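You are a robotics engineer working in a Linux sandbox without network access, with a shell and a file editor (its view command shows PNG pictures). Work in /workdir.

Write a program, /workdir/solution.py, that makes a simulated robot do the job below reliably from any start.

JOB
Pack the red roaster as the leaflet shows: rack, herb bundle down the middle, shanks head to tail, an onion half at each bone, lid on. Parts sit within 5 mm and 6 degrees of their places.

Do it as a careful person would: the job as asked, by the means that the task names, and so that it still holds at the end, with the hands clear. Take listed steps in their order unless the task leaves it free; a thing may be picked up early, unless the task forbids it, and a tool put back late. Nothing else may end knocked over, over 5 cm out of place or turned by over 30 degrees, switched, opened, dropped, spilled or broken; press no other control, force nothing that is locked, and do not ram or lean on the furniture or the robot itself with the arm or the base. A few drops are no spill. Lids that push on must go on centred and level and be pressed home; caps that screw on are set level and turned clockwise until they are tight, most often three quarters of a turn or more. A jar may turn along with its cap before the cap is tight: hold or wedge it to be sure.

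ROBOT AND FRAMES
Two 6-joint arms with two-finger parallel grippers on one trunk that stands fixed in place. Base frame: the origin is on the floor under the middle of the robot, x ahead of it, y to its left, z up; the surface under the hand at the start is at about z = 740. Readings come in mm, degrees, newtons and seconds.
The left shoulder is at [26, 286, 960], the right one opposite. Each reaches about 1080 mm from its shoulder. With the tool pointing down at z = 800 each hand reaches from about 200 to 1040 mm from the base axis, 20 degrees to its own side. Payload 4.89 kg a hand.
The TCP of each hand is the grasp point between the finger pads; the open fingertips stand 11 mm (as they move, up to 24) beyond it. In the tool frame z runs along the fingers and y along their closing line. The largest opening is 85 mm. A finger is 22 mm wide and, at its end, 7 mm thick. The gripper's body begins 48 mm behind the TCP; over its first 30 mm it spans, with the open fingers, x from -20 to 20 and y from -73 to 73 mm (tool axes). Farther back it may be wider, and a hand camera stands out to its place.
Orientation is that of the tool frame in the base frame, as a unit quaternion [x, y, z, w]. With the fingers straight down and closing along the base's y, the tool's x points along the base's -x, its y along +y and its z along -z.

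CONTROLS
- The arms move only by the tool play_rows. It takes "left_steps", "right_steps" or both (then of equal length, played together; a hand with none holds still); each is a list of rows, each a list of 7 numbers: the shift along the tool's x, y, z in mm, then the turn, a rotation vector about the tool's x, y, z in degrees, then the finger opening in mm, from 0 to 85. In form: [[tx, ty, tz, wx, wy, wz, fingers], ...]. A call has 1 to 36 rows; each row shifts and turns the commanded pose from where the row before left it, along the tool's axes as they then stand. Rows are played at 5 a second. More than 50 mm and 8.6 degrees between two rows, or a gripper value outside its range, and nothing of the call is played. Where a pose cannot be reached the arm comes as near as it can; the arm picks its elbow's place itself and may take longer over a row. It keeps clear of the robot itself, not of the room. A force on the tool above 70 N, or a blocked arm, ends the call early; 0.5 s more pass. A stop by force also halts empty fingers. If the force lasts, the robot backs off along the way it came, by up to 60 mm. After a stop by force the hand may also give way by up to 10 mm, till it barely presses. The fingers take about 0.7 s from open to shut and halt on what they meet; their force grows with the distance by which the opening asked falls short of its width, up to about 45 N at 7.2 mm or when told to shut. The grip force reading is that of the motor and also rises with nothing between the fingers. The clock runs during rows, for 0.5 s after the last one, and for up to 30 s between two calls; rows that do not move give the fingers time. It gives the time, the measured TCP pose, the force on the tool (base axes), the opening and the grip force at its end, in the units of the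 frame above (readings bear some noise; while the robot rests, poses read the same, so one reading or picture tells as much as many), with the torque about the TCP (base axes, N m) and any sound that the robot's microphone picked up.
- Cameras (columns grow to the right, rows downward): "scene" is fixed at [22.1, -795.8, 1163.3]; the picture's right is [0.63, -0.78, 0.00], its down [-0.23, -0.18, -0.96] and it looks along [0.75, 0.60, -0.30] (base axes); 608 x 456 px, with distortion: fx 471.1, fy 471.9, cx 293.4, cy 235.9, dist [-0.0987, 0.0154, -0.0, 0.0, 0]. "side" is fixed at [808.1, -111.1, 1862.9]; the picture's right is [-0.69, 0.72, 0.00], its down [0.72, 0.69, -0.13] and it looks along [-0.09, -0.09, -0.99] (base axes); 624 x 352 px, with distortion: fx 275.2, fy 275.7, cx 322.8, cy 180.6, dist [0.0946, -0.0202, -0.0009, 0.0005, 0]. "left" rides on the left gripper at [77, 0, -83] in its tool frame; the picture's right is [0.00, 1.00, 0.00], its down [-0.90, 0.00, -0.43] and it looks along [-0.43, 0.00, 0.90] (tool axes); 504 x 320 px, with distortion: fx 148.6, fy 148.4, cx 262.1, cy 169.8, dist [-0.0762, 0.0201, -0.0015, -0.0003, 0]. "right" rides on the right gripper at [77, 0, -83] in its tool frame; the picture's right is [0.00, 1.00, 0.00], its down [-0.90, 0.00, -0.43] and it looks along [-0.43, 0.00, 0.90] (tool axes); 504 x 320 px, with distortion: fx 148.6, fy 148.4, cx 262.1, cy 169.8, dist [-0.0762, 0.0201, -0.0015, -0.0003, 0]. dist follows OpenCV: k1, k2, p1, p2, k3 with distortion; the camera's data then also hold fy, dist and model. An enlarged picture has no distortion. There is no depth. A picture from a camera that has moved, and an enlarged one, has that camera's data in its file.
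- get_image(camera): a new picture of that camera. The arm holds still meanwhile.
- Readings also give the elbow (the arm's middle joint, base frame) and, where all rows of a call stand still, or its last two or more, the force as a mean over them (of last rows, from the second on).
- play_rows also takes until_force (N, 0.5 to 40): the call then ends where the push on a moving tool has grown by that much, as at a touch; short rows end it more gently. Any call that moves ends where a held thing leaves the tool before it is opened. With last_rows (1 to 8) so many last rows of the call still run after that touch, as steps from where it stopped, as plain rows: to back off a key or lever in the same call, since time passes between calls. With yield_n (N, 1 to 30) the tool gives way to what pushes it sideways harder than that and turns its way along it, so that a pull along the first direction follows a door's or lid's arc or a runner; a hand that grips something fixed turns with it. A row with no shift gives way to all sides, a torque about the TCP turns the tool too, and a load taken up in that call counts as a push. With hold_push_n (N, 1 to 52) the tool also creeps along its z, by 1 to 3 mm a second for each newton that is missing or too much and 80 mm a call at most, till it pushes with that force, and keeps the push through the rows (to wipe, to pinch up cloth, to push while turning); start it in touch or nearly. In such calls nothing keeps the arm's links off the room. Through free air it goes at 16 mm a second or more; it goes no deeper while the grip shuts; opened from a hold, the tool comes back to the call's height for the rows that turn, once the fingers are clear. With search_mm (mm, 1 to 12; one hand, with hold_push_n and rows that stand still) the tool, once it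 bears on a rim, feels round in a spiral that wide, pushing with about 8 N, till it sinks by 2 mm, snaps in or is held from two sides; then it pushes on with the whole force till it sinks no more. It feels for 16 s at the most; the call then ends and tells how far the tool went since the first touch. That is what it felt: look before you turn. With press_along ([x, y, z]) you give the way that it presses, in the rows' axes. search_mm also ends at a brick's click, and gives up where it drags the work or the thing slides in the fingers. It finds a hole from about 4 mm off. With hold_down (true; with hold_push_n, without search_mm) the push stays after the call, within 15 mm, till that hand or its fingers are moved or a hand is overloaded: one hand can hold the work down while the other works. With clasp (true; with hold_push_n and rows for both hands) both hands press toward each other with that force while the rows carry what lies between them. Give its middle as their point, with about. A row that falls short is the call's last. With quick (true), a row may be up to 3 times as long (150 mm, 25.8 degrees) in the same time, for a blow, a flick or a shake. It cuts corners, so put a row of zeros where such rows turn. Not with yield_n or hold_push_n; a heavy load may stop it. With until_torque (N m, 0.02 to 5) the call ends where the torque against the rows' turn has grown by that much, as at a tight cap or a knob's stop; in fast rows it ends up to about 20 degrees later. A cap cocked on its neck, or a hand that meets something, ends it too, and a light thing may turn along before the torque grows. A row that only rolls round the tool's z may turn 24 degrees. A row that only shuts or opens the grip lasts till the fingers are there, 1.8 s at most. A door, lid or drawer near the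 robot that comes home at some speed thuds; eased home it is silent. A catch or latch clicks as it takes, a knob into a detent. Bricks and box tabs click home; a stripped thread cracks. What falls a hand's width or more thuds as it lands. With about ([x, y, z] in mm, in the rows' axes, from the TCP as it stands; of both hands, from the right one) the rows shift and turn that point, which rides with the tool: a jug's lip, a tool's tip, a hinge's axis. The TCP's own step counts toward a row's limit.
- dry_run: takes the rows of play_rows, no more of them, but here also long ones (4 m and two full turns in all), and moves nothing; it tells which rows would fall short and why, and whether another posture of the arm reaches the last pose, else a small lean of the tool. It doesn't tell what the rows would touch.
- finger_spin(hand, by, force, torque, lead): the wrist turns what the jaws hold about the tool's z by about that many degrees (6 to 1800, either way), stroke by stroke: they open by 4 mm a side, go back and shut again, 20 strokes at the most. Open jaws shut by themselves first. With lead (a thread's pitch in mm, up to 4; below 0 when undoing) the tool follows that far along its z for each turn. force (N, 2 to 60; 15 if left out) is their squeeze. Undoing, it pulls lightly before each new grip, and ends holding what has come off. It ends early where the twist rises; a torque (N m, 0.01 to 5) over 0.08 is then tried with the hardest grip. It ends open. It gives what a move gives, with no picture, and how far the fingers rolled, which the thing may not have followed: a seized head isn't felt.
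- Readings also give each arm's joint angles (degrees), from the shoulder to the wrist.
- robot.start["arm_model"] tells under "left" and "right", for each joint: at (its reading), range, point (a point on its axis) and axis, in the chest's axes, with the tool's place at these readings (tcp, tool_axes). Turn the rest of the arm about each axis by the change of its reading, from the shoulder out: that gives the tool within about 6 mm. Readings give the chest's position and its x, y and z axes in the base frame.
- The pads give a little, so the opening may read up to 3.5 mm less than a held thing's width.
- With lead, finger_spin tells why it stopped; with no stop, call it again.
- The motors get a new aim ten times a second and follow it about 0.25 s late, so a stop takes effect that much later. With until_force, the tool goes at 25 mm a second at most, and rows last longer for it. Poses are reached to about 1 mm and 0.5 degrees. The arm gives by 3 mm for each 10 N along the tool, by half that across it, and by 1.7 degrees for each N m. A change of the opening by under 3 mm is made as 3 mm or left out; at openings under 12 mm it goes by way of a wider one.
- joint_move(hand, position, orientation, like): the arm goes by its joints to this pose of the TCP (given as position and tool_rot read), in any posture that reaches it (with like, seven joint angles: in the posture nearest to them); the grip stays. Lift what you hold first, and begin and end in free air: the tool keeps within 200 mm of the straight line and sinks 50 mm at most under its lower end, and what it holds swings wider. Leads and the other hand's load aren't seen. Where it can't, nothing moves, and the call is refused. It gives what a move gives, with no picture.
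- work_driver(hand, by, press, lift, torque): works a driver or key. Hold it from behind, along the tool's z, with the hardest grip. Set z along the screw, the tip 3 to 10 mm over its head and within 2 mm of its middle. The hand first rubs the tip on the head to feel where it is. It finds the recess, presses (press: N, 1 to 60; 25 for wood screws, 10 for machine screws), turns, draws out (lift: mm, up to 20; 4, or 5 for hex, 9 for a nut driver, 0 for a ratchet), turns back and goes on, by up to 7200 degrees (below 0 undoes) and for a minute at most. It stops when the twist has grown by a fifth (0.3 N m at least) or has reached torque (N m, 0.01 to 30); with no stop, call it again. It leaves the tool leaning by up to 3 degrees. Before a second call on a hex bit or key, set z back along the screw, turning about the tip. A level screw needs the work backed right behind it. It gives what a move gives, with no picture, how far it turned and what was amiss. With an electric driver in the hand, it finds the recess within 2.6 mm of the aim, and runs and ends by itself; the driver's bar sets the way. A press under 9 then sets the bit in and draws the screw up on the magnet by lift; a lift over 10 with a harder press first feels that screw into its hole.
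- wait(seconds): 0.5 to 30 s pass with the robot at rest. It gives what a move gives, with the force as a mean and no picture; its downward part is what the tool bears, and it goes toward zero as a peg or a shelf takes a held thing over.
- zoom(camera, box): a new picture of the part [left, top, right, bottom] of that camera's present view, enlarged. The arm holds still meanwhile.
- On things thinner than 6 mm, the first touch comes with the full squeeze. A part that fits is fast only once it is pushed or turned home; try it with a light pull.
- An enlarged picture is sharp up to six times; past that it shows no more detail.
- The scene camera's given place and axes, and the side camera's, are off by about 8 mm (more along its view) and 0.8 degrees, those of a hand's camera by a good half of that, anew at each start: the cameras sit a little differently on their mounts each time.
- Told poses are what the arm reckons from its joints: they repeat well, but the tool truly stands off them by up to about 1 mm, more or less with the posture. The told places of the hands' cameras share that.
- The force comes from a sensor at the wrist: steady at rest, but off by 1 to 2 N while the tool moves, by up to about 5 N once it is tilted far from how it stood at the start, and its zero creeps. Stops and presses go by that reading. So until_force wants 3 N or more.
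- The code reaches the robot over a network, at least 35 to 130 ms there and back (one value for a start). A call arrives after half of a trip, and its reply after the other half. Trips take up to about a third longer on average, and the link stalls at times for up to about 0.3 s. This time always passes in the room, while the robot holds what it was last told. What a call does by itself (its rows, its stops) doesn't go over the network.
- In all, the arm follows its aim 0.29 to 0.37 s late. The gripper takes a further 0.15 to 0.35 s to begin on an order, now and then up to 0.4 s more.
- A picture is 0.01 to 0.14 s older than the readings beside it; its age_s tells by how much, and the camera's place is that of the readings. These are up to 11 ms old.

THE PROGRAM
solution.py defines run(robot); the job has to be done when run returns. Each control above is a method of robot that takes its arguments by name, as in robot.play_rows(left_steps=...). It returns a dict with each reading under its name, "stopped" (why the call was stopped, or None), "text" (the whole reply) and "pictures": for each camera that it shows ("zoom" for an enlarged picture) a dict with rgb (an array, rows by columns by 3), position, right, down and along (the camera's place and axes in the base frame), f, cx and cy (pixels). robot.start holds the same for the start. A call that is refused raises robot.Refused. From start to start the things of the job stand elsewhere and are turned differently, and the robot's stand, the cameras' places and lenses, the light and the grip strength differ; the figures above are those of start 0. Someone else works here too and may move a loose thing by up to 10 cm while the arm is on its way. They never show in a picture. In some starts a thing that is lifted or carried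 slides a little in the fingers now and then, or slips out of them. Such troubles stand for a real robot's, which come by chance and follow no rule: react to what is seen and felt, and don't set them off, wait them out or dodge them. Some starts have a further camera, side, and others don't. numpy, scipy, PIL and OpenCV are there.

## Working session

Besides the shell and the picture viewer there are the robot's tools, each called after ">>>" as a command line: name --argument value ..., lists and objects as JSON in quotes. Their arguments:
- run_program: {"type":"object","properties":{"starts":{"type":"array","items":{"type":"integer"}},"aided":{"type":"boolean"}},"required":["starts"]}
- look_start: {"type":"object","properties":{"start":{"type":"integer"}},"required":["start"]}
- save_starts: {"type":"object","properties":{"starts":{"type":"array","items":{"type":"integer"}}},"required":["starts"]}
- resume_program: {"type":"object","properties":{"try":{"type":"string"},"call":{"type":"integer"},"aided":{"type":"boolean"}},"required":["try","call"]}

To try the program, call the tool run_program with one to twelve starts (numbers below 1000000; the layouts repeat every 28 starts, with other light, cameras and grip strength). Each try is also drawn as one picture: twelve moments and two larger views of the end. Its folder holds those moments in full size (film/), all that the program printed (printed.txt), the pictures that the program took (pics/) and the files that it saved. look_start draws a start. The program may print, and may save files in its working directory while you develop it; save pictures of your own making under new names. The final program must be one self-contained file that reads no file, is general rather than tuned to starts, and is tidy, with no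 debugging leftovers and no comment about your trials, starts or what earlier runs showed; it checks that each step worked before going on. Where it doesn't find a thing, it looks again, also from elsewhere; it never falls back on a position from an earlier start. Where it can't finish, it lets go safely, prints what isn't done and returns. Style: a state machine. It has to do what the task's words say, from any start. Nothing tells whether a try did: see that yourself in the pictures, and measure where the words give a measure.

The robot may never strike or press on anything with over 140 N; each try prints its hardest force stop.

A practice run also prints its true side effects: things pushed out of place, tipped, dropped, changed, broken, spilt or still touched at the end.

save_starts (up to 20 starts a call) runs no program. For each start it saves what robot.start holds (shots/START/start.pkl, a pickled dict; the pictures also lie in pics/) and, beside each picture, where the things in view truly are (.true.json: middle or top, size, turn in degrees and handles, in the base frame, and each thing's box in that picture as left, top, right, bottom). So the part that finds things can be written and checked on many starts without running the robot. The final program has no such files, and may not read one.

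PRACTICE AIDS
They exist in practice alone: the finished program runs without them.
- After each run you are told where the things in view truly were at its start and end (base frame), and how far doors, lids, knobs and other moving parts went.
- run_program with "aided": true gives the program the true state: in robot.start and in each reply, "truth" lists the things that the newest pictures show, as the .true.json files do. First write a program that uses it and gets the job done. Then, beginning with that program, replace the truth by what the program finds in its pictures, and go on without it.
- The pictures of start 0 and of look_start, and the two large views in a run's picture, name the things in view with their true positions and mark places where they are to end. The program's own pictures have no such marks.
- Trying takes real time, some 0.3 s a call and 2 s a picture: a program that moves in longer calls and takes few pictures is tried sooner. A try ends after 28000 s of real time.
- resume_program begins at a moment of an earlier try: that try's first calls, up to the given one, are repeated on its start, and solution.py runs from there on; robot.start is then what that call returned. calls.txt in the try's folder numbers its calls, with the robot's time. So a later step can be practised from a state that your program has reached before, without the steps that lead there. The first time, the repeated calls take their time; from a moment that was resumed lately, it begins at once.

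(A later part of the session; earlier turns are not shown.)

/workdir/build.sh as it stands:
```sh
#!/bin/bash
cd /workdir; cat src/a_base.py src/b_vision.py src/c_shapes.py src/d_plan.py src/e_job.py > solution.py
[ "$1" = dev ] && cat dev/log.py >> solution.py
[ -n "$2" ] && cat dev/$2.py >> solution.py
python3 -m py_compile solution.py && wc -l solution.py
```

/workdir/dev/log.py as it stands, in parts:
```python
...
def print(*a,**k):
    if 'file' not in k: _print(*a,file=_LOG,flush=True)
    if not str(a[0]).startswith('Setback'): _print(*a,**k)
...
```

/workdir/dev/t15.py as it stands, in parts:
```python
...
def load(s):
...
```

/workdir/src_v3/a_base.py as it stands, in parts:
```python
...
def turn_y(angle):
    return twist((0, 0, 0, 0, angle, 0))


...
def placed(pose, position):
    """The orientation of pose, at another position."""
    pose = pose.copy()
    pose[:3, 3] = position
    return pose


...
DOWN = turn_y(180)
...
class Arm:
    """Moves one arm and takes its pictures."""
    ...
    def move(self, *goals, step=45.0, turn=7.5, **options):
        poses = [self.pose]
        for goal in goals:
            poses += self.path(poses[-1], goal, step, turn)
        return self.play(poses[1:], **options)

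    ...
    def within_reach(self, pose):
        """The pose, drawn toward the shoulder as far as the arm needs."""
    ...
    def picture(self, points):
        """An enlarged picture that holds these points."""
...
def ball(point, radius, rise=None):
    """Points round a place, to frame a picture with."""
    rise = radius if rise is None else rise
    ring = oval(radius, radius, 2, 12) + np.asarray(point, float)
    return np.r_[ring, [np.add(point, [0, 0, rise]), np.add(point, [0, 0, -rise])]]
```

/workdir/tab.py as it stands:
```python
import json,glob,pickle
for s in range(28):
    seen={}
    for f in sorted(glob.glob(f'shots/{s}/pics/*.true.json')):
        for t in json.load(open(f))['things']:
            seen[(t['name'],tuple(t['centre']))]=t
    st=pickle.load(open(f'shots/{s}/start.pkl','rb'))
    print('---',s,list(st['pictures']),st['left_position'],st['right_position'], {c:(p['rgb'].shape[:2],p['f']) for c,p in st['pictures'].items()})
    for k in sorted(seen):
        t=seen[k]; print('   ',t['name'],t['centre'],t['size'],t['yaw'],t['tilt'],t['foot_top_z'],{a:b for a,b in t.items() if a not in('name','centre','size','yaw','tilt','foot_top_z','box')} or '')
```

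```bash
cd /workdir && python3 dev/sum.py runs/031_start151 runs/030_start146 | sed 's/scan(\])//g' | cut -c1-230; cat runs/031_start151/printed.txt | tail -5
```

```text
== runs/031_start151
 =0
c37 p17 rack m[ -0.3,-0.8,0.0 y-0.3 t0] x-79.0 room 12.0/3.2 R g0.95 f33.4 c0.93 h-0.1 =1
c59 p23 herb m[ 0.2,-0.3,-0.0 y0.1 t0] x-27.4 room 12.0/12.0 L g0.95 f12.7 c0.96 h0.4
c78 p27 herb m[ -0.8,-0.9,0.0 y-0.4 t0] x-0.0 room 12.0/12.0 R g0.94 f12.6 c0.77 <SLIP forced at [-0.   0.  99.5]> <SOUND ['heard: thud']> <the held thing left the tool> scan('herb bundle ERR(0.1,-0.4,-0.4 y0.1 t60)']) =1
c104 p36 herb x-0.0 room 12.0/12.0 R g0.82 f13.3 c0.84 h-0.2 =2
c123 p41 shank m[ -0.9,-0.9,0.0 y0.3 t0] x4.0 room 12.0/1.4 R g0.94 f17.6 c0.91 h-0.6 =3
c147 p48 shank m[ 0.1,0.4,-0.0 y0.4 t0] x-24.0 room 12.0/12.0 R g0.98 f18.0 c0.94 h-0.1
c166 p52 shank m[ -0.4,1.1,0.0 y0.4 t0] x7.0 room 12.0/1.2 R g0.92 f19.6 <SLIP forced at [ -0.    0.  115.6]> <the held thing left the tool> scan('shank ERR(-0.7,-1.1,-1.3 y-0.9 t94)']) !shank~[-1.2,-0.7,-0.1 y-0.7 t94] =2
c188 p59 shank
c188 p59 herb
c188 p59 shank x-27.5 room 2.4/12.0 R g0.95 f17.8 c0.96 h1.5 =2
c207 p63 shank x7.0 room 0.5/12.0 R g0.83 f18.1 c0.80 h0.1 =1
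c226 p67 herb x-0.0 room 8.3/12.0 R g0.96 f13.2 c0.82 h0.1 =2
c245 p72 shank m[ -0.1,0.7,0.0 y0.2 t0] x7.0 room 11.0/1.6 R g0.95 f18.6 c0.65 h-0.1 =3
c269 p79 shank m[~ 0.5,0.8,0.3 y-0.2 t65] x-17.4 room 12.0/12.0 R g0.96 f18.3 c0.83 h1.6
c288 p83 shank m[ -1.0,-0.9,0.0 y-0.3 t0] x4.0 room 12.0/1.0 R g0.99 f17.3 <SLIP forced at [ -0.   -0.  115.8]> <SOUND ['heard: thud']> <the held thing left the tool> scan('shank ERR(-0.6,-1.9,3.6 y-3.5 t65)']) !shank~[-0.5,-0.2,-
c310 p90 shank x2.1 room 0.4/12.0 R g0.79 f19.1 c0.97 h0.3 !shank~[-0.4,-0.1,-0.9 y-1.0 t65] =1
c330 p94 shank x-14.0 room 1.1/12.0 R g0.95 f18.7 c0.92 h-0.3 =1
c349 p98 herb x-0.0 room 12.0/12.0 R g0.93 f12.2 c0.82 h-0.2 =2
c368 p103 shank m[~ 1.1,-0.4,0.2 y0.3 t53] x-10.6 room 12.0/12.0 L g0.95 f18.6 c0.89 h0.0
c388 p107 shank m[~ -0.8,-0.2,1.4 y-0.8 t35] x-31.0 room 12.0/12.0 R g0.88 f17.1 c0.75 h-0.2
c408 p111 shank m[ -1.6,-1.2,0.0 y-0.4 t0] x5.4 room 12.0/1.3 R g0.94 f19.7 c0.91 h-0.2 =3
c432 p118 shank m[ -1.4,0.5,0.0 y0.1 t0] x4.0 room 12.0/0.8 R g0.94 f17.6 c0.69 h-0.5 =4
c456 p125 onion m[ 0.9,0.4,0.0 y0.0 t0] x-0.0 room 12.0/12.0 L g0.86 f20.2 c0.82 h-0.1
c475 p129 onion m[ -0.8,-0.3,0.0 y0.0 t0] x-2.1 room 12.0/0.7 R g0.79 f20.2 c0.88 <SLIP forced at [-0.  0. 70.]> <the held thing left the tool> scan('onion half ERR(-0.4,-0.5,0.4 y0.0 t0)']) =5
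c503 p138 onion m[ 0.9,-0.3,-0.0 y0.0 t0] x-0.0 room 12.0/12.0 L g0.88 f19.9 c0.80 h-0.0
c522 p142 onion m[ -1.2,-0.0,0.0 y0.0 t0] x-2.1 room 12.0/0.8 R g0.98 f19.7 c0.76 h-0.2 =6
c546 p149 lid m[ -0.5,-0.6,0.0 y-0.3 t0] x-0.0 room 12.0/12.0 R g1.00 f33.6 h0.1 =7 <The roaster is packed.>
END t=1210 real 1641 setbacks 4 transfers 25 pics 155
== runs/030_start146
 =0
c45 p21 rack m[ -0.8,0.4,0.0 y0.1 t0] x-79.0 room 12.0/3.2 R g0.97 f23.8 c0.91 <SLIP forced at [-0.1 -0.2 56. ]> <the rack has left the hand>   scan('rack ERR(-0.7,0.1,0.8 y0.2 t0)', 'shank ERR(-1.9,1.0,-0.2 y2.6 t13)']) =0
c80 p33 rack x-79.0 room 4.3/3.2 R g0.92 f23.8 c0.86 h0.0 =1
c98 p37 herb m[ 1.0,-0.4,-0.0 y0.1 t0] x-0.0 room 12.0/12.0 L g0.93 f9.8 c0.79 h0.3
c117 p41 herb m[ -0.8,0.6,-0.0 y-0.4 t0] x-0.0 room 12.0/12.0 R g0.95 f10.6 <SLIP forced at [-10.1  27.1 129.3]> <SOUND ['heard: thud']> <the held thing left the tool> scan('herb bundle ERR(-0.2,-0.1,-0.1 y0.7 t180)']) =1
c139 p48 herb x-0.0 room 12.0/12.0 R g0.89 f11.3 c0.80 h-0.1 =2
c158 p53 shank m[~ -1.7,0.6,1.5 y0.8 t13] x-26.6 room 12.0/12.0 R g0.95 f22.4 c0.38 h4.3
c178 p57 shank m[~ 1.6,-1.0,0.8 y-0.9 t150]
c182 p59 shank m[~ 0.1,-1.6,1.0 y-2.8 t150] x-27.4 room 12.0/8.4 R g0.66 f22.3 c0.86 h-2.7
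c202 p63 shank m[~ -1.3,0.6,-1.3 y0.4 t110] x-24.0 room 12.0/12.0 R g0.83 f17.5 c0.99 h2.8
c222 p67 shank m[~ -1.1,1.0,1.1 y0.6 t62] x-24.0 room 12.0/12.0 R g0.98 f22.0 <SLIP after 1.4s moved [-0.3 -0.2 75.1] carry> <the held thing left the tool> scan('shank ERR(-0.7,-0.8,-0.2 y0.0 t81)']) =2
c245 p74 shank m[~ -0.5,0.4,0.9 y0.2 t81] x-30.9 room 10.5/12.0 R g0.92 f22.3 <SLIP after 1.6s moved [-0.1  0.1 88.9] carry> <the held thing left the tool> scan('shank ERR(-0.8,-0.4,-0.4 y0.1 t103)']) =2
c266 p81 shank m[~ -0.9,0.6,0.5 y0.4 t103] x-27.5 room 12.0/12.0 R g0.92 f21.9 c0.86 h0.6
c286 p85 shank m[~ -0.4,-0.4,0.9 y-0.1 t53] x-14.0 room 9.4/12.0 R g0.96 f17.6 c0.87 h3.9
c306 p89 shank m[ -0.9,-0.2,0.0 y-0.2 t0] x4.0 room 12.0/0.9 R g0.97 f18.6 c0.81 h-0.2 =3
c331 p96 shank m[ -0.4,2.2,0.0 y0.4 t0] x8.6 room 12.0/1.2 R g0.87 f22.0 c0.81 <SLIP forced at [  0.    0.  103.8]> <the held thing left the tool>  scan('shank ERR(-1.7,0.8,0.1 y0.6 t81)']) !shank~[-0.8,0.2,-2.0 y0.1 t81] =2
c362 p107 shank
c362 p107 herb
c362 p107 shank x-27.5 room 2.1/12.0 R g0.81 f17.7 c0.89 h-1.2 =2
c381 p111 shank
c381 p111 herb <no grip on the shank> =2
c385 p113 shank
c385 p113 herb <no grip on the shank> !shank~[-0.4,-0.4,-1.9 y-0.3 t35] =1
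c394 p115 shank
c394 p115 herb <no grip on the shank> !shank~[-0.1,-0.4,-0.7 y-0.6 t35] =1
c403 p117 shank x-27.4 room -1.0/12.0 R g0.81 f17.8 c0.93 h-0.2 =1
c423 p121 herb x-0.0 room 12.0/12.0 R g0.91 f10.8 c0.87 h-0.2 =2
c442 p126 shank m[ -1.0,0.3,0.0 y0.4 t0] x4.0 room 12.0/1.0 R g0.90 f18.1 c0.83 h-2.2 =3
c468 p133 shank m[~ -1.6,1.4,0.6 y0.6 t53] x-24.0 room 12.0/12.0 R g0.96 f21.6 c0.99 h1.2
c488 p137 shank m[ -1.2,0.9,0.0 y0.2 t0] x2.5 room 12.0/0.6 R g0.90 f21.7 <SLIP forced at [ -7.   19.  115.4]> <the held thing left the tool> scan('shank ERR(-0.3,0.8,-3.8 y-0.3 t49)']) !herbLOST[6.5,-24.5,0.2 y-22.9 t120] !shank~
c523 p150 shank x-27.4 room -1.9/12.0 R g0.76 <the fingers did not get to the shank>   !shank~[0.5,0.6,-2.9 y-1.5 t49] =2
c542 p157 shank
c542 p157 shank x-27.4 room 0.8/12.0 R g0.58 <the fingers did not get to the shank>  scan('herb bundle ERR(0.5,0.9,0.8 y0.5 t120)']) !shank~[0.4,0.6,-4.3 y-0.9 t51] =2
c561 p164 shank
c561 p164 herb
c561 p164 shank x-24.0 room -0.3/12.0 R g0.67 f17.9 c0.97 h-2.7 =2
c580 p168 shank
c580 p168 herb <no grip on the shank> =2
c584 p170 shank
c584 p170 herb <no grip on the shank> =2
c588 p172 shank
c588 p172 herb <no grip on the shank> !shank~[-1.1,-0.2,-2.4 y-0.1 t35] =1
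c597 p174 shank
c597 p174 herb <no grip on the shank> !shank~[-0.3,-0.7,-1.1 y-0.2 t35] =1
c606 p176 shank x-27.4 room -1.1/12.0 R g0.85 f18.1 c0.93 h0.2 =1
c626 p180 herb x-3.4 room 12.0/12.0 R g0.93 f11.0 c0.83 h-0.1 =2
c645 p185 shank m[ 0.4,-0.7,0.0 y0.7 t0] x-24.0 room 10.8/-0.4 R g0.89 f21.4 c0.89 h-0.4 =3
c672 p192 shank m[~ 0.6,0.2,0.6 y-0.2 t35] x-24.0 room 12.0/11.4 R g0.93 f22.1 c0.90 h2.5
c692 p196 shank m[ -0.3,2.2,0.0 y0.2 t0] x4.0 room 12.0/1.1 R g0.79 f17.8 c0.84 h-0.0 =4
c717 p203 onion m[ -0.6,0.2,0.0 y0.0 t0] x-2.1 room 12.0/1.0 R g0.80 f14.0 <SLIP forced at [-10.   57.8 124.5]> <SLIP after 4.2s moved [  27.4 -184.2  126.2] carry> <SOUND ['heard: thud, thud']> <the held thing left the tool> scan
c738 p210 onion m[~ -0.6,0.7,1.8 y0.0 t180] x8.9 room 12.0/12.0 R g0.97 f13.9 c0.96 h2.3
c756 p214 onion m[~ -0.4,1.0,0.8 y0.0 t120] x13.4 room 12.0/12.0 R g0.94 f14.0 c0.83 h1.8
c774 p218 onion m[ -0.5,-0.1,0.0 y0.0 t0] x-2.1 room 12.0/1.0 R g0.78 f14.3 c0.79 h0.1 =5
c797 p225 onion m[ 1.1,0.7,0.0 y0.0 t0] x-0.0 room 12.0/12.0 L g0.83 f14.5 <SLIP after 2.0s moved [ -0.1  -0.3 123.5] carry> <the held thing left the tool> scan('onion half ERR(1.1,-0.6,0.4 y0.0 t0)']) =5
c817 p232 onion m[ 1.7,-0.3,0.0 y0.0 t0] x-1.6 room 12.0/12.0 L g1.00 f13.4 c0.85 <SLIP after 7.5s moved [-101.1 -210.    58.3] set_down> <the held thing left the tool> scan('onion half ERR(-0.6,0.0,0.1 y0.0 t0)']) =5
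c843 p240 onion m[ -1.0,0.3,0.0 y0.0 t0] x-2.1 room 12.0/1.0 R g1.00 f13.8 c0.88 h-0.1 =6
c866 p247 lid m[ -1.1,-0.2,-0.0 y0.3 t0] x-0.0 room 12.0/12.0 R g0.97 f24.0 h-0.0 =7 <The roaster is packed.>
END t=1992 real 2534 setbacks 19 transfers 44 pics 253
The roaster is packed.
```

```bash
cd /workdir && ls shots/5 shots/5/pics; python3 - <<'E'
import json,glob
t=json.load(open(glob.glob('shots/5/pics/*side*.true.json')[0] if glob.glob('shots/5/pics/*side*.true.json') else glob.glob('shots/5/pics/*.true.json')[0]))
print(json.dumps(t)[:1500])
E
ls pics | head -50
```

```text
shots/5:
pics
start.pkl

shots/5/pics:
000_left.json
000_left.png
000_left.true.json
000_right.json
000_right.png
000_right.true.json
000_scene.json
000_scene.png
000_scene.true.json
000_side.json
000_side.png
000_side.true.json
{"time_s": 0.0, "things": [{"name": "red roaster", "centre": [788.0, -135.0, 784.0], "size": [180.0, 290.0, 88.0], "yaw": -90.0, "tilt": 0, "foot_top_z": [740.0, 828.0], "box": [364, 124, 441, 238]}, {"name": "roasting rack", "centre": [724.0, 67.0, 771.0], "size": [149.0, 219.0, 62.0], "yaw": 98.0, "tilt": 0, "foot_top_z": [740.0, 802.0], "box": [290, 158, 346, 240]}, {"name": "seared lamb shank", "centre": [678.0, 317.0, 778.0], "size": [125.0, 54.0, 52.0], "yaw": -177.0, "tilt": 0, "foot_top_z": [752.0, 804.0], "box": [209, 175, 231, 224]}, {"name": "red onion half", "centre": [876.0, 319.0, 766.0], "size": [46.0, 46.0, 28.0], "yaw": 40.0, "tilt": 0, "foot_top_z": [752.0, 780.0], "box": [226, 122, 244, 140]}, {"name": "seared lamb shank", "centre": [675.0, 212.0, 778.0], "size": [125.0, 54.0, 52.0], "yaw": -16.0, "tilt": 0, "foot_top_z": [752.0, 804.0], "box": [242, 184, 272, 230]}, {"name": "red onion half", "centre": [889.0, 159.0, 760.0], "size": [46.0, 46.0, 28.0], "yaw":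 169.0, "tilt": 17, "foot_top_z": [738.0, 781.0], "box": [285, 127, 302, 144]}, {"name": "herb bundle", "centre": [983.0, 187.0, 749.0], "size": [21.0, 90.0, 18.0], "yaw": -69.0, "tilt": 0, "foot_top_z": [740.0, 758.0], "box": [284, 90, 295, 120]}, {"name": "red roaster lid", "centre": [779.0, -339.0, 770.0], "size": [184.0, 254.0, 60.0], "yaw": -88.0, "tilt": 0, "foot_top_z": [740.0, 800.0], "box": [440, 153, 514, 233]}, {"name": "white prep board", "centre": [785.0, 255.0, 746.0], "size": [150.0, 340
m.png
m2.png
```

>>> look_start --start 13

```text
clock: 0.0
left_position: [641.5, 416.6, 1014.1]
left_tool_rot: [-0.001, 1.0, 0.0, -0.001]
left_ft_force: [0.0, 0.0, 0.0]
left_torque: [0.0, 0.0, 0.0]
left_width: 85.3
left_finger_force: 0.2
left_joint angles: [-12.9, 12.6, 0.0, 95.0, 107.5, 90.0, -12.9]
left_elbow: [152.0, 433.9, 1375.0]
right_position: [656.1, -152.9, 1043.2]
right_tool_rot: [-0.001, 1.0, 0.0, 0.002]
right_ft_force: [0.0, 0.0, 0.0]
right_torque: [0.0, 0.0, 0.0]
right_width: 85.3
right_finger_force: 0.2
right_joint angles: [12.3, 21.1, 0.0, 79.4, 100.7, 90.0, 12.2]
right_elbow: [207.8, -380.8, 1357.0]
chest position: [-0.1, 0.1, 959.9]
chest axes: [[1.0, 0.0004, 0.0], [-0.0004, 1.0, 0.0], [0.0, 0.0, 1.0]]
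pictures: runs/032_start13/pics/000_scene.png, runs/032_start13/pics/000_right.png, runs/032_start13/pics/000_left.png, runs/032_start13/pics/000_side.png
```

```bash
cd /workdir && ls; ls runs | awk -F_start '{print $2%28}' | sort -n | uniq -c | tr '\n' ' '
```

```text
__pycache__
build.sh
dev
pics
runs
shots
solution.py
src
src_v0
src_v1
src_v2
src_v3
start0
tab.py
     16 0       4 1       8 2       3 3       3 4       3 5       2 6       3 7       8 8       3 9       9 10       4 11       1 12       2 13       1 14       1 15       1 16       1 17       1 18       1 19       5 20       6 21       1 22       1 23       1 24       4 25       1 26       1 27 
```

```bash
cd /workdir && python3 - <<'E'
from PIL import Image
ims=[Image.open('runs/032_start13/pics/000_%s.png'%n).convert('RGB') for n in('scene','side','right')]
ims=[i.resize((i.width*3//2,i.height*3//2),Image.LANCZOS) for i in ims]
W=ims[0].width+ims[1].width;H=max(ims[0].height,ims[1].height+ims[2].height)
o=Image.new('RGB',(W,H));o.paste(ims[0],(0,0));o.paste(ims[1],(ims[0].width,0));o.paste(ims[2],(ims[0].width,ims[1].height));o.save('pics/m.png')
E
ls runs/032_start13/pics; ls runs | sed 's/_start.*//' | uniq -c | tr '\n' ' '
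```

```text
000_left.json
000_left.png
000_right.json
000_right.png
000_scene.json
000_scene.png
000_side.json
000_side.png
      1 002       1 004       1 005       1 006       1 007       1 008       1 009       1 010       1 011       1 012       1 013      10 014       1 015       6 016       6 017       1 018       8 019       6 020       6 021       4 022       2 023       4 024       6 025       1 026       1 027       1 028       9 029       6 030       5 031       1 032 
```

View /workdir/pics/m.png

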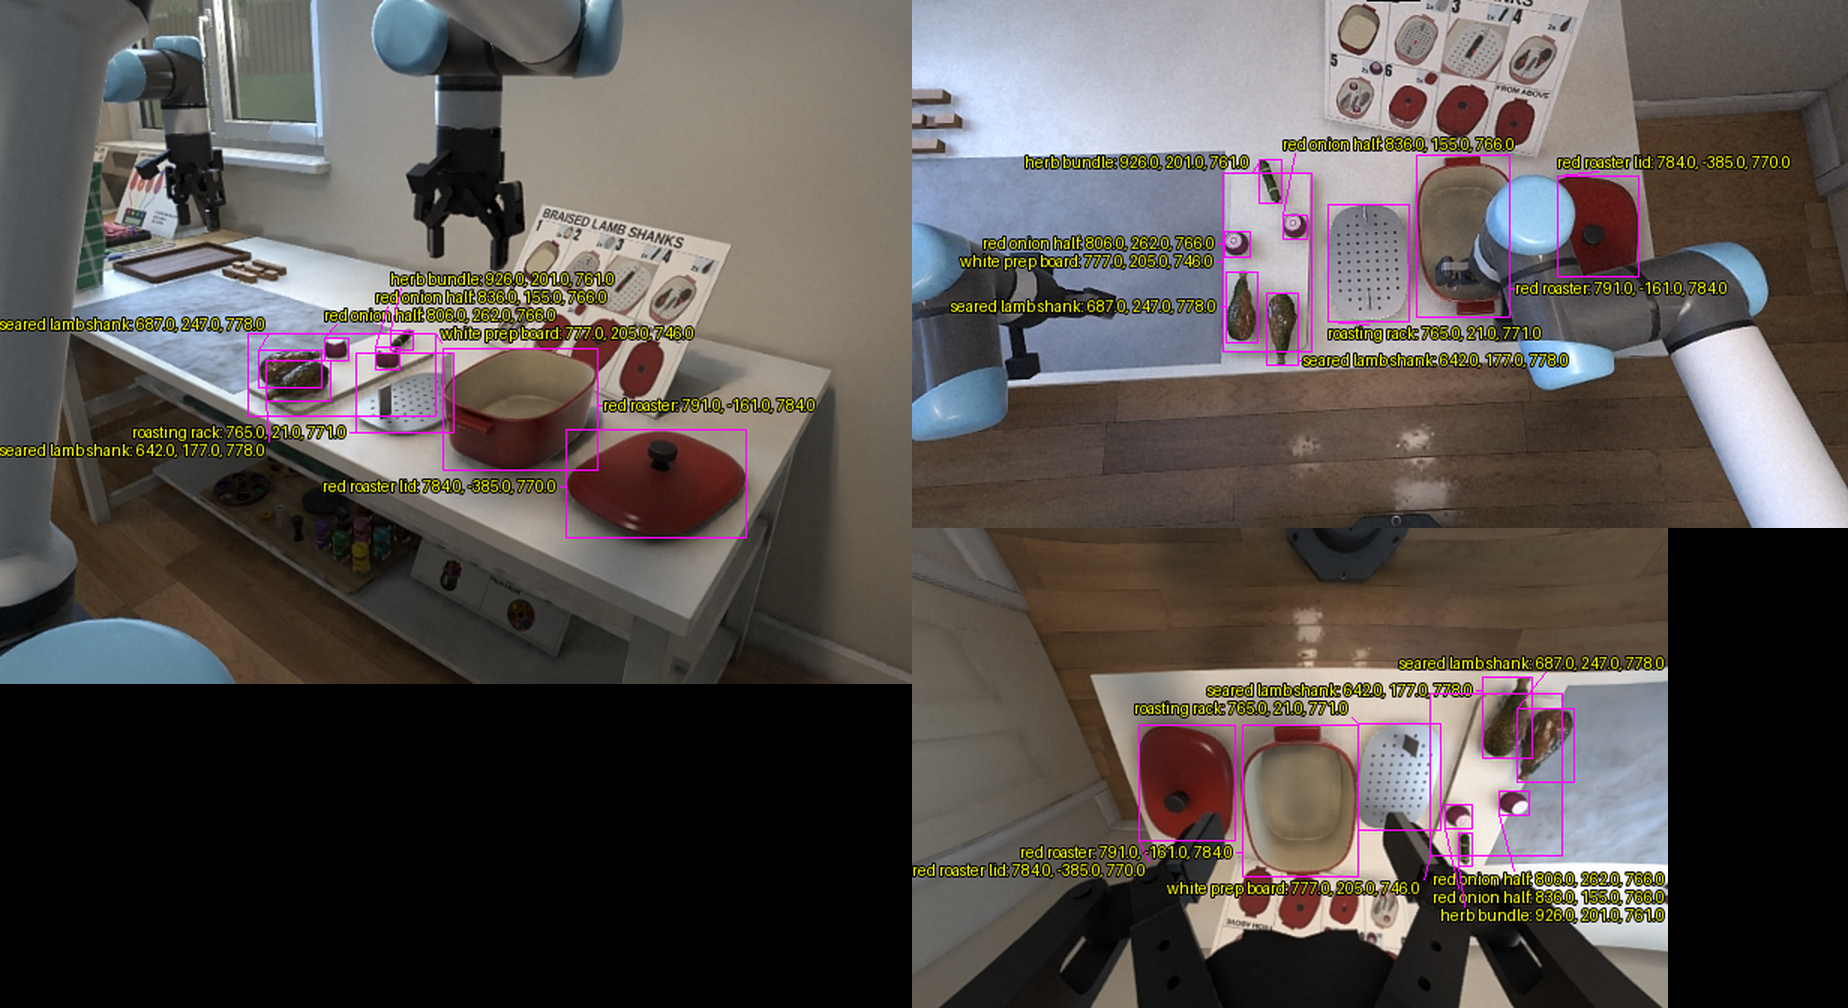

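```bash
cd /workdir && ls -lt dev | awk '{print $8,$9}' | tail -75 | tr '\n' ' '; grep -il "leaflet" dev/*.py tab.py runs/0*/solution.py | head -30; ls runs/00[2-9]_* -d; ls runs/002_start0 runs/004_start0 runs/005_start0 | head -60
```

```text
22:51 t33.py 22:50 t32.py 22:43 exp.py 22:42 t31.py 22:42 state.py 22:38 t30.py 21:14 drop.py 21:14 t15.py 21:11 t22.py 21:10 solution_021.py 20:49 sum.py 20:49 t21.py 20:48 t20.py 20:45 t19.py 20:42 g7.py 20:30 x12.py 20:29 g6.py 20:27 g5.py 20:27 g4.py 20:11 t18.out 20:11 t18.py 20:05 x11.py 20:04 g3.py 20:04 g2.py 19:48 x10.py 19:48 solution_016.py 19:47 fing.py 19:46 show.py 19:45 grips.py 17:34 t17.py 17:30 t16.py 17:26 t14.py 17:16 t7.py 17:11 shankR.npy 17:11 t13.py 17:11 t12.py 17:10 t11.py 17:09 t10.py 17:09 t9.py 17:06 t8.py 17:04 t6.py 17:03 t5.py 17:03 t4.py 17:03 t3.py 17:02 t2.py 17:01 t1.py 17:01 off.py 16:56 x9.py 16:47 clear3.py 16:46 clear.py 16:46 clear2.py 16:41 x8.py 16:39 fitrim.py 16:37 g.py 16:36 x7.py 16:34 leafcam.npy 16:33 leaf.py 16:26 x6.py 16:17 x5.py 16:16 tex.npy 16:16 shankC.npy 16:16 fitshank.py 16:15 orbit0.pkl 16:15 carve.py 16:15 cal.py 16:10 x4.py 16:07 x3.py 16:07 lib0.py 16:06 rect.py 16:06 holes.py 16:02 x2.py 16:01 tab2.py 16:00 mont.py 15:59 x1.py 15:58 cam.py dev/solution_016.py
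dev/solution_021.py
dev/solution_025.py
dev/solution_029dev.py
runs/013_start30/solution.py
runs/014_start56/solution.py
runs/014_start61/solution.py
runs/014_start62/solution.py
runs/014_start63/solution.py
runs/014_start64/solution.py
runs/014_start71/solution.py
runs/014_start72/solution.py
runs/014_start75/solution.py
runs/014_start77/solution.py
runs/014_start81/solution.py
runs/015_start0/solution.py
runs/016_start30/solution.py
runs/016_start61/solution.py
runs/016_start64/solution.py
runs/016_start76/solution.py
runs/016_start77/solution.py
runs/016_start81/solution.py
runs/017_start1/solution.py
runs/017_start10/solution.py
runs/017_start11/solution.py
runs/017_start3/solution.py
runs/017_start7/solution.py
runs/017_start9/solution.py
runs/019_start1/solution.py
runs/019_start10/solution.py
runs/002_start1
runs/004_start0
runs/005_start0
runs/006_start0
runs/007_start0
runs/008_start0
runs/009_start0
runs/004_start0:
calls.txt
film
film.png
pics
printed.txt
solution.py

runs/005_start0:
calls.txt
film
film.png
pics
printed.txt
solution.pyls: cannot access 'runs/002_start0': No such file or directory
```

```bash
cd /workdir && cat dev/leaf.py | head -70; cat dev/x6.py | head -40; ls runs/008_start0/pics runs/009_start0/pics | head -60; ls runs/008_start0 runs/009_start0
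```

```text
import sys; sys.path.insert(0,'/workdir/dev')
from fitshank import *
im=np.array(Image.open('runs/005_start0/pics/018_zoom.png').convert('RGB').rotate(180).resize((504*4,319*4),Image.BICUBIC))[:,500:]
im=(255*np.clip(im/140.,0,1)**0.7).astype(np.uint8)
H={}
for k,p in enumerate([(948,183),(910,288),(872,394),(833,501),(794,608),(756,717),(716,825),(678,936),(637,1047),(596,1158)]): H[(5-k,1)]=p
H.update({(3,2):(753,360),(2,2):(714,466),(3,3):(634,326),(3,0):(990,427),(-3,0):(760,1081),(1,-1):(1034,678),(0,-1):(997,787),(-4,-1):(840,1227),(1,-3):(1275,747),(0,-3):(1237,856),(-1,-3):(1199,965),(-2,-3):(1162,1075),(-3,-3):(1124,1186)})
P=np.array([(i*18,j*18) for i,j in H],float);U=np.array(list(H.values()),float)
Hm,_=cv2.findHomography(P,U)
print((cv2.perspectiveTransform(P[None],Hm)[0]-U).round(1).T)
v=im.copy()
for g,p in zip(GRID,cv2.perspectiveTransform(GRID[None]*18,Hm)[0]):
    cv2.circle(v,tuple(p.round().astype(int)),4,(255,255,0),-1); cv2.putText(v,'%d,%d'%tuple(g),tuple(p.round().astype(int)),0,0.5,(0,255,0))
Image.fromarray(v).save('pics/m.png')
P3=[(*p,0) for p in P];U3=list(U)
for p,u in [((67,2,52.8),(996,170)),((67,-2,52.8),(1020,177)),((93,2,52.8),(1055,15)),((93,-2,52.8),(1075,20)),((67,2,0),(1003,346)),((67,-2,0),(1029,352)),((-67,2,52.8),(712,970)),((-67,-2,52.8),(735,976)),((-93,2,52.8),(648,1132)),((-93,-2,52.8),(675,1138))]:
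    P3.append(p);U3.append(u)
P3=np.array(P3,float);U3=np.array(U3,float)
def pr(x,P):
    M=np.r_[x,1].reshape(3,4);q=np.atleast_2d(P)@M[:,:3].T+M[:,3];return q[:,:2]/q[:,2:]
x0=np.array([2,-6,0,876,-6,-2,-3,750,0,0,0.])
r=least_squares(lambda x:np.r_[(pr(x,P3)-U3).ravel(),x[10]*2000],x0,x_scale='jac');x=r.x
print(x,r.fun[46:].round(1))
def sym(a,b):
    r=least_squares(lambda p:np.r_[pr(x,p)[0]-a,pr(x,p*[-1,-1,1])[0]-b],np.array([0,0,10.]));return r.x.round(1),r.fun.round(1)
print('tips',sym((777,285),(978,1276)))
print('discs',sym((762,12),(964,989)))
print('bones',sym((660,400),(1090,945)))
C=np.load('dev/shankC.npy');V=mesh(C)
g=im.astype(np.float32)
lum=cv2.GaussianBlur(g.mean(2),(0,0),3)
def outline(q):
    W=V@Rot.from_euler('xyz',q[3:6],degrees=True).as_matrix().T+q[:3]
    out=[]
    for s in (1,-1):
        uv=pr(x,(W*[s,s,1]).reshape(-1,3)).reshape(*W.shape[:2],2)
        m=np.zeros(im.shape[:2],np.uint8)
        for a,b in zip(uv[:-1],uv[1:]): cv2.fillConvexPoly(m,cv2.convexHull((np.vstack([a,b])*16).round().astype(np.int32)),1,shift=4)
        out.append(m)
    return out
# hand-traced outlines
A=[(607,395),(625,358),(660,348),(700,365),(717,400),(700,435),(683,470),(687,520),(685,630),(668,720),(663,800),(665,880),(655,980),(630,1030),(595,1095),(535,1140),(490,1175),(440,1185),(370,1170),(320,1135),(290,1070),(273,980),(292,900),(315,820),(360,720),(430,650),(480,585),(520,510),(570,455)]
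B=[(1300,180),(1240,190),(1175,220),(1135,290),(1085,350),(1072,420),(1070,520),(1060,620),(1056,710),(1063,760),(1055,830),(1057,890),(1135,960),(1142,905),(1180,870),(1220,830),(1270,735),(1330,665),(1390,590),(1435,520),(1428,460),(1447,370),(1435,290),(1410,225),(1355,195)]
def res(q):
    o=[]
    for m,T in zip(outline(q),(A,B)):
        sd=cv2.GaussianBlur((edt(m==0)-edt(m)).astype(np.float32),(0,0),1.5);T=np.array(T,float)
        o.append(map_coordinates(sd,[T[:,1],T[:,0]],order=1)/6.5)
    return np.concatenate(o)
for free in ([0,1,5],[0,1,2,5],[0,1,2,3,4,5]):
    q=np.array([-28,42,26,0,0,0.])
    for it in range(8):
        f=res(q);J=np.stack([(res(q+np.eye(6)[k]*.7)-res(q-np.eye(6)[k]*.7))/1.4 for k in free],1)
        q[free]-=np.linalg.solve(J.T@J+.02*np.eye(len(free)),J.T@f)
    print(q.round(1),np.sqrt((f**2).mean()))
    if len(free)==3: q3=q.copy()
v=im.copy()
for m in outline(q3): cv2.drawContours(v,cv2.findContours(m,cv2.RETR_EXTERNAL,cv2.CHAIN_APPROX_NONE)[0],-1,(255,255,0),2)
for X in (-45,-22,0,22,45):
    t=np.linspace(0,6.3,40);cv2.polylines(v,[pr(x,np.c_[0*t+X,9.5*np.cos(t),9+9*np.sin(t)]).round().astype(np.int32)],True,(0,255,255),1)
Image.fromarray(v).save('pics/m.png')
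np.save('dev/leafcam.npy',x)
def run(robot):
    b=Bot(robot)
    b.move('left',[700,300,900],DOWN,g=60)
    # onion 2 to the mat
    g=np.array([839,13,752+3+21.]);R=DOWN
    b.move('left',g+[0,0,80],R)
    b.move('left',g,R,step=15)
    for w in (52,48.9,45.8,42.7,39.6):
        r=b.fingers('left',w)
        if r['left_finger_force']>14: break
    robot.get_image(camera='left')
    b.move('left',g+[0,0,90],R,step=15)
    print(robot.wait(seconds=1)['left_mean force'])
    robot.zoom(camera='left',box=[180,130,340,260])
    show(robot,'onion')
    g=np.array([720,560,741+3+21.])
    b.move('left',g+[0,0,100],R);b.move('left',g+[0,0,0.5],R,step=12);b.fingers('left',60);b.move('left',g+[0,0,100],R,g=85)
    show(robot,'onion')
    for az,el in ((0,85),(0,50),(0,12),(-60,25),(-90,55),(60,12),(90,40)): look(b,'left',[720,560,755],az,el,190,60,8)
    b.move('left',[750,300,900],DOWN,g=45)
    R=Rz(90)@Rx(0)@DOWN
    R=Ry(-10)@Rx(-20)@R
    c=np.array([970,122,761.])
    g=c-R[:,2]*(22-4)
    print(robot.dry_run(left_steps=b.rows('left',g,R,45))['text'])
    b.move('left',g-R[:,2]*60+[-30,0,0],R,g=36)
    b.move('left',g-R[:,2]*25,R,g=36)
    b.move('left',g,R,step=5,until_force=4)
    for w in (27,23.9,20.8,17.7,14.6):
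        r=b.fingers('left',w)
        if r['left_finger_force']>14: break
    robot.get_image(camera='left')
    b.move('left',g+[-20,0,80],R,step=15)
    print(robot.wait(seconds=1)['left_mean force'])
    robot.zoom(camera='left',box=[160,100,360,260])
    show(robot,'herb')
    g=g-c+[830,700-170,750.5]
    b.move('left',g+[0,0,100],R);b.move('left',g,R,step=12);b.fingers('left',36);b.move('left',g+[0,0,100],R);b.fingers('left',85)
    show(robot,'herb')
    for az,el in ((90,85),(90,50),(90,25),(45,40),(0,85),(0,50),(0,25),(-45,35),(-90,25),(-90,55)): look(b,'left',[830,530,750],az,el,180,90,8)
runs/008_start0/pics:
000_left.json
000_left.png
000_right.json
000_right.png
000_scene.json
000_scene.png
000_side.json
000_side.png
004_zoom.json
004_zoom.png
008_zoom.json
008_zoom.png
011_zoom.json
011_zoom.png
014_zoom.json
014_zoom.png
018_zoom.json
018_zoom.png
021_zoom.json
021_zoom.png
025_zoom.json
025_zoom.png
028_zoom.json
028_zoom.png
052_side.json
052_side.png
055_side.json
055_side.png
060_side.json
060_side.png
063_zoom.json
063_zoom.png
066_zoom.json
066_zoom.png
070_zoom.json
070_zoom.png
073_zoom.json
073_zoom.png
076_zoom.json
076_zoom.png
080_zoom.json
080_zoom.png
083_zoom.json
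083_zoom.png
086_zoom.json
086_zoom.png
090_zoom.json
090_zoom.png
093_zoom.json
093_zoom.png
096_zoom.json
096_zoom.png
100_zoom.json
100_zoom.png
103_zoom.json
103_zoom.png
107_zoom.json
107_zoom.png
110_zoom.json
runs/008_start0:
calls.txt
film
film.png
pics
printed.txt
solution.py

runs/009_start0:
calls.txt
film
film.png
pics
printed.txt
solution.py
```

```bash
cd /workdir && cat src/a_base.py > solution.py && cat >> solution.py <<'E'

from PIL import Image
def run(robot):
    arm=Arm(robot,'right')
    t=[t for t in robot.start['truth'] if t['name']=='red roaster'][0]
    p=np.array(t['centre'])+[270,0,60]
    tool=placed(turn_y(-35)@DOWN,np.array(t['centre'])+[-60,0,200])
    arm.move(arm.within_reach(tool))
    Image.fromarray(arm.picture(ball(p,170,130)).rgb).save('leaf.png')
E
```

```text
(no output)
```

>>> run_program --starts '[1,3,7,9,10,11]' --aided true

```text
start 1: the program ran to its end; ended at 2 s after 2 calls; force stops 0; side effects: none; picture: runs/033_start1/film.png
truly, at the start (base frame, mm): red roaster middle [720.0, -330.0, 784.0], turned -94.0 degrees; roasting rack middle [751.0, -132.0, 771.0], turned -92.0 degrees; seared lamb shank middle [614.0, 116.0, 778.0], turned -180.0 degrees; red onion half middle [773.0, 90.0, 766.0], turned -87.0 degrees; seared lamb shank middle [625.0, 26.0, 778.0], turned 175.0 degrees; red onion half middle [750.0, 18.0, 766.0], turned -170.0 degrees; herb bundle middle [894.0, 18.0, 761.0], turned -41.0 degrees; red roaster lid middle [735.0, -537.0, 770.0], turned -90.0 degrees; white prep board middle [745.0, 49.0, 746.0], turned -87.0 degrees
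truly, at the end (base frame, mm): red roaster middle [720.0, -330.0, 784.0], turned -94.0 degrees; roasting rack middle [751.0, -132.0, 771.0], turned -92.0 degrees; seared lamb shank middle [614.0, 116.0, 778.0], turned -180.0 degrees; red onion half middle [773.0, 90.0, 766.0], turned -87.0 degrees; seared lamb shank middle [625.0, 26.0, 778.0], turned 175.0 degrees; red onion half middle [750.0, 18.0, 766.0], turned -170.0 degrees; herb bundle middle [894.0, 18.0, 761.0], turned -41.0 degrees; red roaster lid middle [735.0, -537.0, 770.0], turned -90.0 degrees; white prep board middle [745.0, 49.0, 746.0], turned -87.0 degrees; leaflet middle [1026.0, -352.0, 873.0], turned -99.0 degrees

start 3: the program ran to its end; ended at 2 s after 2 calls; force stops 0; side effects: none; picture: runs/033_start3/film.png
truly, at the start (base frame, mm): red roaster middle [841.0, -236.0, 784.0], turned -88.0 degrees; roasting rack middle [855.0, -44.0, 771.0], turned -90.0 degrees; seared lamb shank middle [752.0, 197.0, 778.0], turned 165.0 degrees; red onion half middle [865.0, 192.0, 766.0], turned -90.0 degrees; seared lamb shank middle [743.0, 114.0, 778.0], turned 0.0 degrees; red onion half middle [859.0, 97.0, 766.0], turned 151.0 degrees; herb bundle middle [971.0, 204.0, 761.0], turned -59.0 degrees; red roaster lid middle [802.0, -441.0, 770.0], turned -89.0 degrees
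truly, at the end (base frame, mm): red roaster middle [841.0, -236.0, 784.0], turned -88.0 degrees; roasting rack middle [855.0, -44.0, 771.0], turned -90.0 degrees; seared lamb shank middle [752.0, 197.0, 778.0], turned 165.0 degrees; red onion half middle [865.0, 192.0, 766.0], turned -90.0 degrees; seared lamb shank middle [743.0, 114.0, 778.0], turned 0.0 degrees; red onion half middle [859.0, 97.0, 766.0], turned 151.0 degrees; herb bundle middle [971.0, 204.0, 761.0], turned -59.0 degrees; red roaster lid middle [802.0, -441.0, 770.0], turned -89.0 degrees; leaflet middle [1165.0, -197.0, 873.0], turned -96.0 degrees

start 7: the program ran to its end; ended at 2 s after 2 calls; force stops 0; side effects: none; picture: runs/033_start7/film.png
truly, at the start (base frame, mm): red roaster middle [857.0, -174.0, 784.0], turned -84.0 degrees; roasting rack middle [885.0, 25.0, 771.0], turned -90.0 degrees; seared lamb shank middle [813.0, 244.0, 778.0], turned -2.0 degrees; red onion half middle [925.0, 252.0, 766.0], turned 101.0 degrees; seared lamb shank middle [811.0, 166.0, 778.0], turned -2.0 degrees; red onion half middle [913.0, 154.0, 766.0], turned -15.0 degrees; herb bundle middle [1010.0, 241.0, 761.0], turned 153.0 degrees; red roaster lid middle [885.0, -387.0, 770.0], turned -90.0 degrees; white prep board middle [904.0, 202.0, 746.0], turned -92.0 degrees
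truly, at the end (base frame, mm): red roaster middle [857.0, -174.0, 784.0], turned -84.0 degrees; roasting rack middle [885.0, 25.0, 771.0], turned -90.0 degrees; seared lamb shank middle [813.0, 244.0, 778.0], turned -2.0 degrees; red onion half middle [925.0, 252.0, 766.0], turned 101.0 degrees; seared lamb shank middle [811.0, 166.0, 778.0], turned -2.0 degrees; red onion half middle [913.0, 154.0, 766.0], turned -15.0 degrees; herb bundle middle [1010.0, 241.0, 761.0], turned 153.0 degrees; red roaster lid middle [885.0, -387.0, 770.0], turned -90.0 degrees; leaflet middle [1137.0, -230.0, 873.0], turned -91.0 degrees; white prep board middle [904.0, 202.0, 746.0], turned -92.0 degrees

start 9: the program ran to its end; ended at 2 s after 2 calls; force stops 0; side effects: none; picture: runs/033_start9/film.png
truly, at the start (base frame, mm): red roaster middle [754.0, -318.0, 784.0], turned -90.0 degrees; roasting rack middle [783.0, -128.0, 771.0], turned -91.0 degrees; seared lamb shank middle [696.0, 95.0, 778.0], turned 0.0 degrees; red onion half middle [800.0, 92.0, 766.0], turned 2.0 degrees; seared lamb shank middle [696.0, 17.0, 778.0], turned 0.0 degrees; red onion half middle [818.0, 17.0, 766.0], turned -90.0 degrees; herb bundle middle [942.0, 58.0, 761.0], turned -55.0 degrees; red roaster lid middle [824.0, -527.0, 770.0], turned -87.0 degrees; white prep board middle [788.0, 56.0, 746.0], turned -90.0 degrees
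truly, at the end (base frame, mm): red roaster middle [754.0, -318.0, 784.0], turned -90.0 degrees; roasting rack middle [783.0, -128.0, 771.0], turned -91.0 degrees; seared lamb shank middle [696.0, 95.0, 778.0], turned 0.0 degrees; red onion half middle [800.0, 92.0, 766.0], turned 2.0 degrees; seared lamb shank middle [696.0, 17.0, 778.0], turned 0.0 degrees; red onion half middle [818.0, 17.0, 766.0], turned -90.0 degrees; herb bundle middle [942.0, 58.0, 761.0], turned -55.0 degrees; red roaster lid middle [824.0, -527.0, 770.0], turned -87.0 degrees; white prep board middle [788.0, 56.0, 746.0], turned -90.0 degrees; leaflet middle [1109.0, -285.0, 873.0], turned -87.0 degrees

start 10: the program ran to its end; ended at 2 s after 2 calls; force stops 0; side effects: none; picture: runs/033_start10/film.png
truly, at the start (base frame, mm): red roaster middle [779.0, -176.0, 784.0], turned -90.0 degrees; roasting rack middle [805.0, 15.0, 771.0], turned -93.0 degrees; seared lamb shank middle [717.0, 237.0, 778.0], turned 166.0 degrees; red onion half middle [845.0, 254.0, 766.0], turned -70.0 degrees; seared lamb shank middle [762.0, 152.0, 778.0], turned -1.0 degrees; red onion half middle [908.0, 157.0, 766.0], turned 146.0 degrees; herb bundle middle [924.0, 267.0, 761.0], turned 38.0 degrees; red roaster lid middle [800.0, -388.0, 770.0], turned -85.0 degrees
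truly, at the end (base frame, mm): red roaster middle [779.0, -176.0, 784.0], turned -90.0 degrees; roasting rack middle [805.0, 15.0, 771.0], turned -93.0 degrees; seared lamb shank middle [717.0, 237.0, 778.0], turned 166.0 degrees; red onion half middle [845.0, 254.0, 766.0], turned -70.0 degrees; seared lamb shank middle [762.0, 152.0, 778.0], turned -1.0 degrees; red onion half middle [908.0, 157.0, 766.0], turned 146.0 degrees; herb bundle middle [924.0, 267.0, 761.0], turned 38.0 degrees; red roaster lid middle [800.0, -388.0, 770.0], turned -85.0 degrees; leaflet middle [1109.0, -181.0, 873.0], turned -86.0 degrees

start 11: the program ran to its end; ended at 2 s after 2 calls; force stops 0; side effects: none; picture: runs/033_start11/film.png
truly, at the start (base frame, mm): red roaster middle [838.0, -180.0, 784.0], turned -91.0 degrees; roasting rack middle [816.0, 18.0, 771.0], turned -87.0 degrees; seared lamb shank middle [691.0, 276.0, 778.0], turned 122.0 degrees; red onion half middle [901.0, 242.0, 766.0], turned 102.0 degrees; seared lamb shank middle [729.0, 155.0, 778.0], turned 1.0 degrees; red onion half middle [851.0, 158.0, 766.0], turned -89.0 degrees; herb bundle middle [982.0, 132.0, 761.0], turned 96.0 degrees; red roaster lid middle [824.0, -392.0, 770.0], turned -89.0 degrees; white prep board middle [820.0, 197.0, 746.0], turned -89.0 degrees
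truly, at the end (base frame, mm): red roaster middle [838.0, -180.0, 784.0], turned -91.0 degrees; roasting rack middle [816.0, 18.0, 771.0], turned -87.0 degrees; seared lamb shank middle [691.0, 276.0, 778.0], turned 122.0 degrees; red onion half middle [901.0, 242.0, 766.0], turned 102.0 degrees; seared lamb shank middle [729.0, 155.0, 778.0], turned 1.0 degrees; red onion half middle [851.0, 158.0, 766.0], turned -89.0 degrees; herb bundle middle [982.0, 132.0, 761.0], turned 96.0 degrees; red roaster lid middle [824.0, -392.0, 770.0], turned -89.0 degrees; leaflet middle [1121.0, -132.0, 873.0], turned -94.0 degrees; white prep board middle [820.0, 197.0, 746.0], turned -89.0 degrees
```

```bash
cd /workdir && python3 - <<'E'
from PIL import Image
import glob,numpy as np
fs=sorted(glob.glob('runs/033_*/leaf.png'))
o=Image.new('RGB',(640*3,410*2))
for k,f in enumerate(fs):
    i=Image.open(f).rotate(180).resize((640,406),Image.LANCZOS);o.paste(i,(640*(k%3),410*(k//3)))
o.save('pics/m.png');print(fs)
E
./build.sh
```

```text
['runs/033_start1/leaf.png', 'runs/033_start10/leaf.png', 'runs/033_start11/leaf.png', 'runs/033_start3/leaf.png', 'runs/033_start7/leaf.png', 'runs/033_start9/leaf.png']
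1864 solution.py
```

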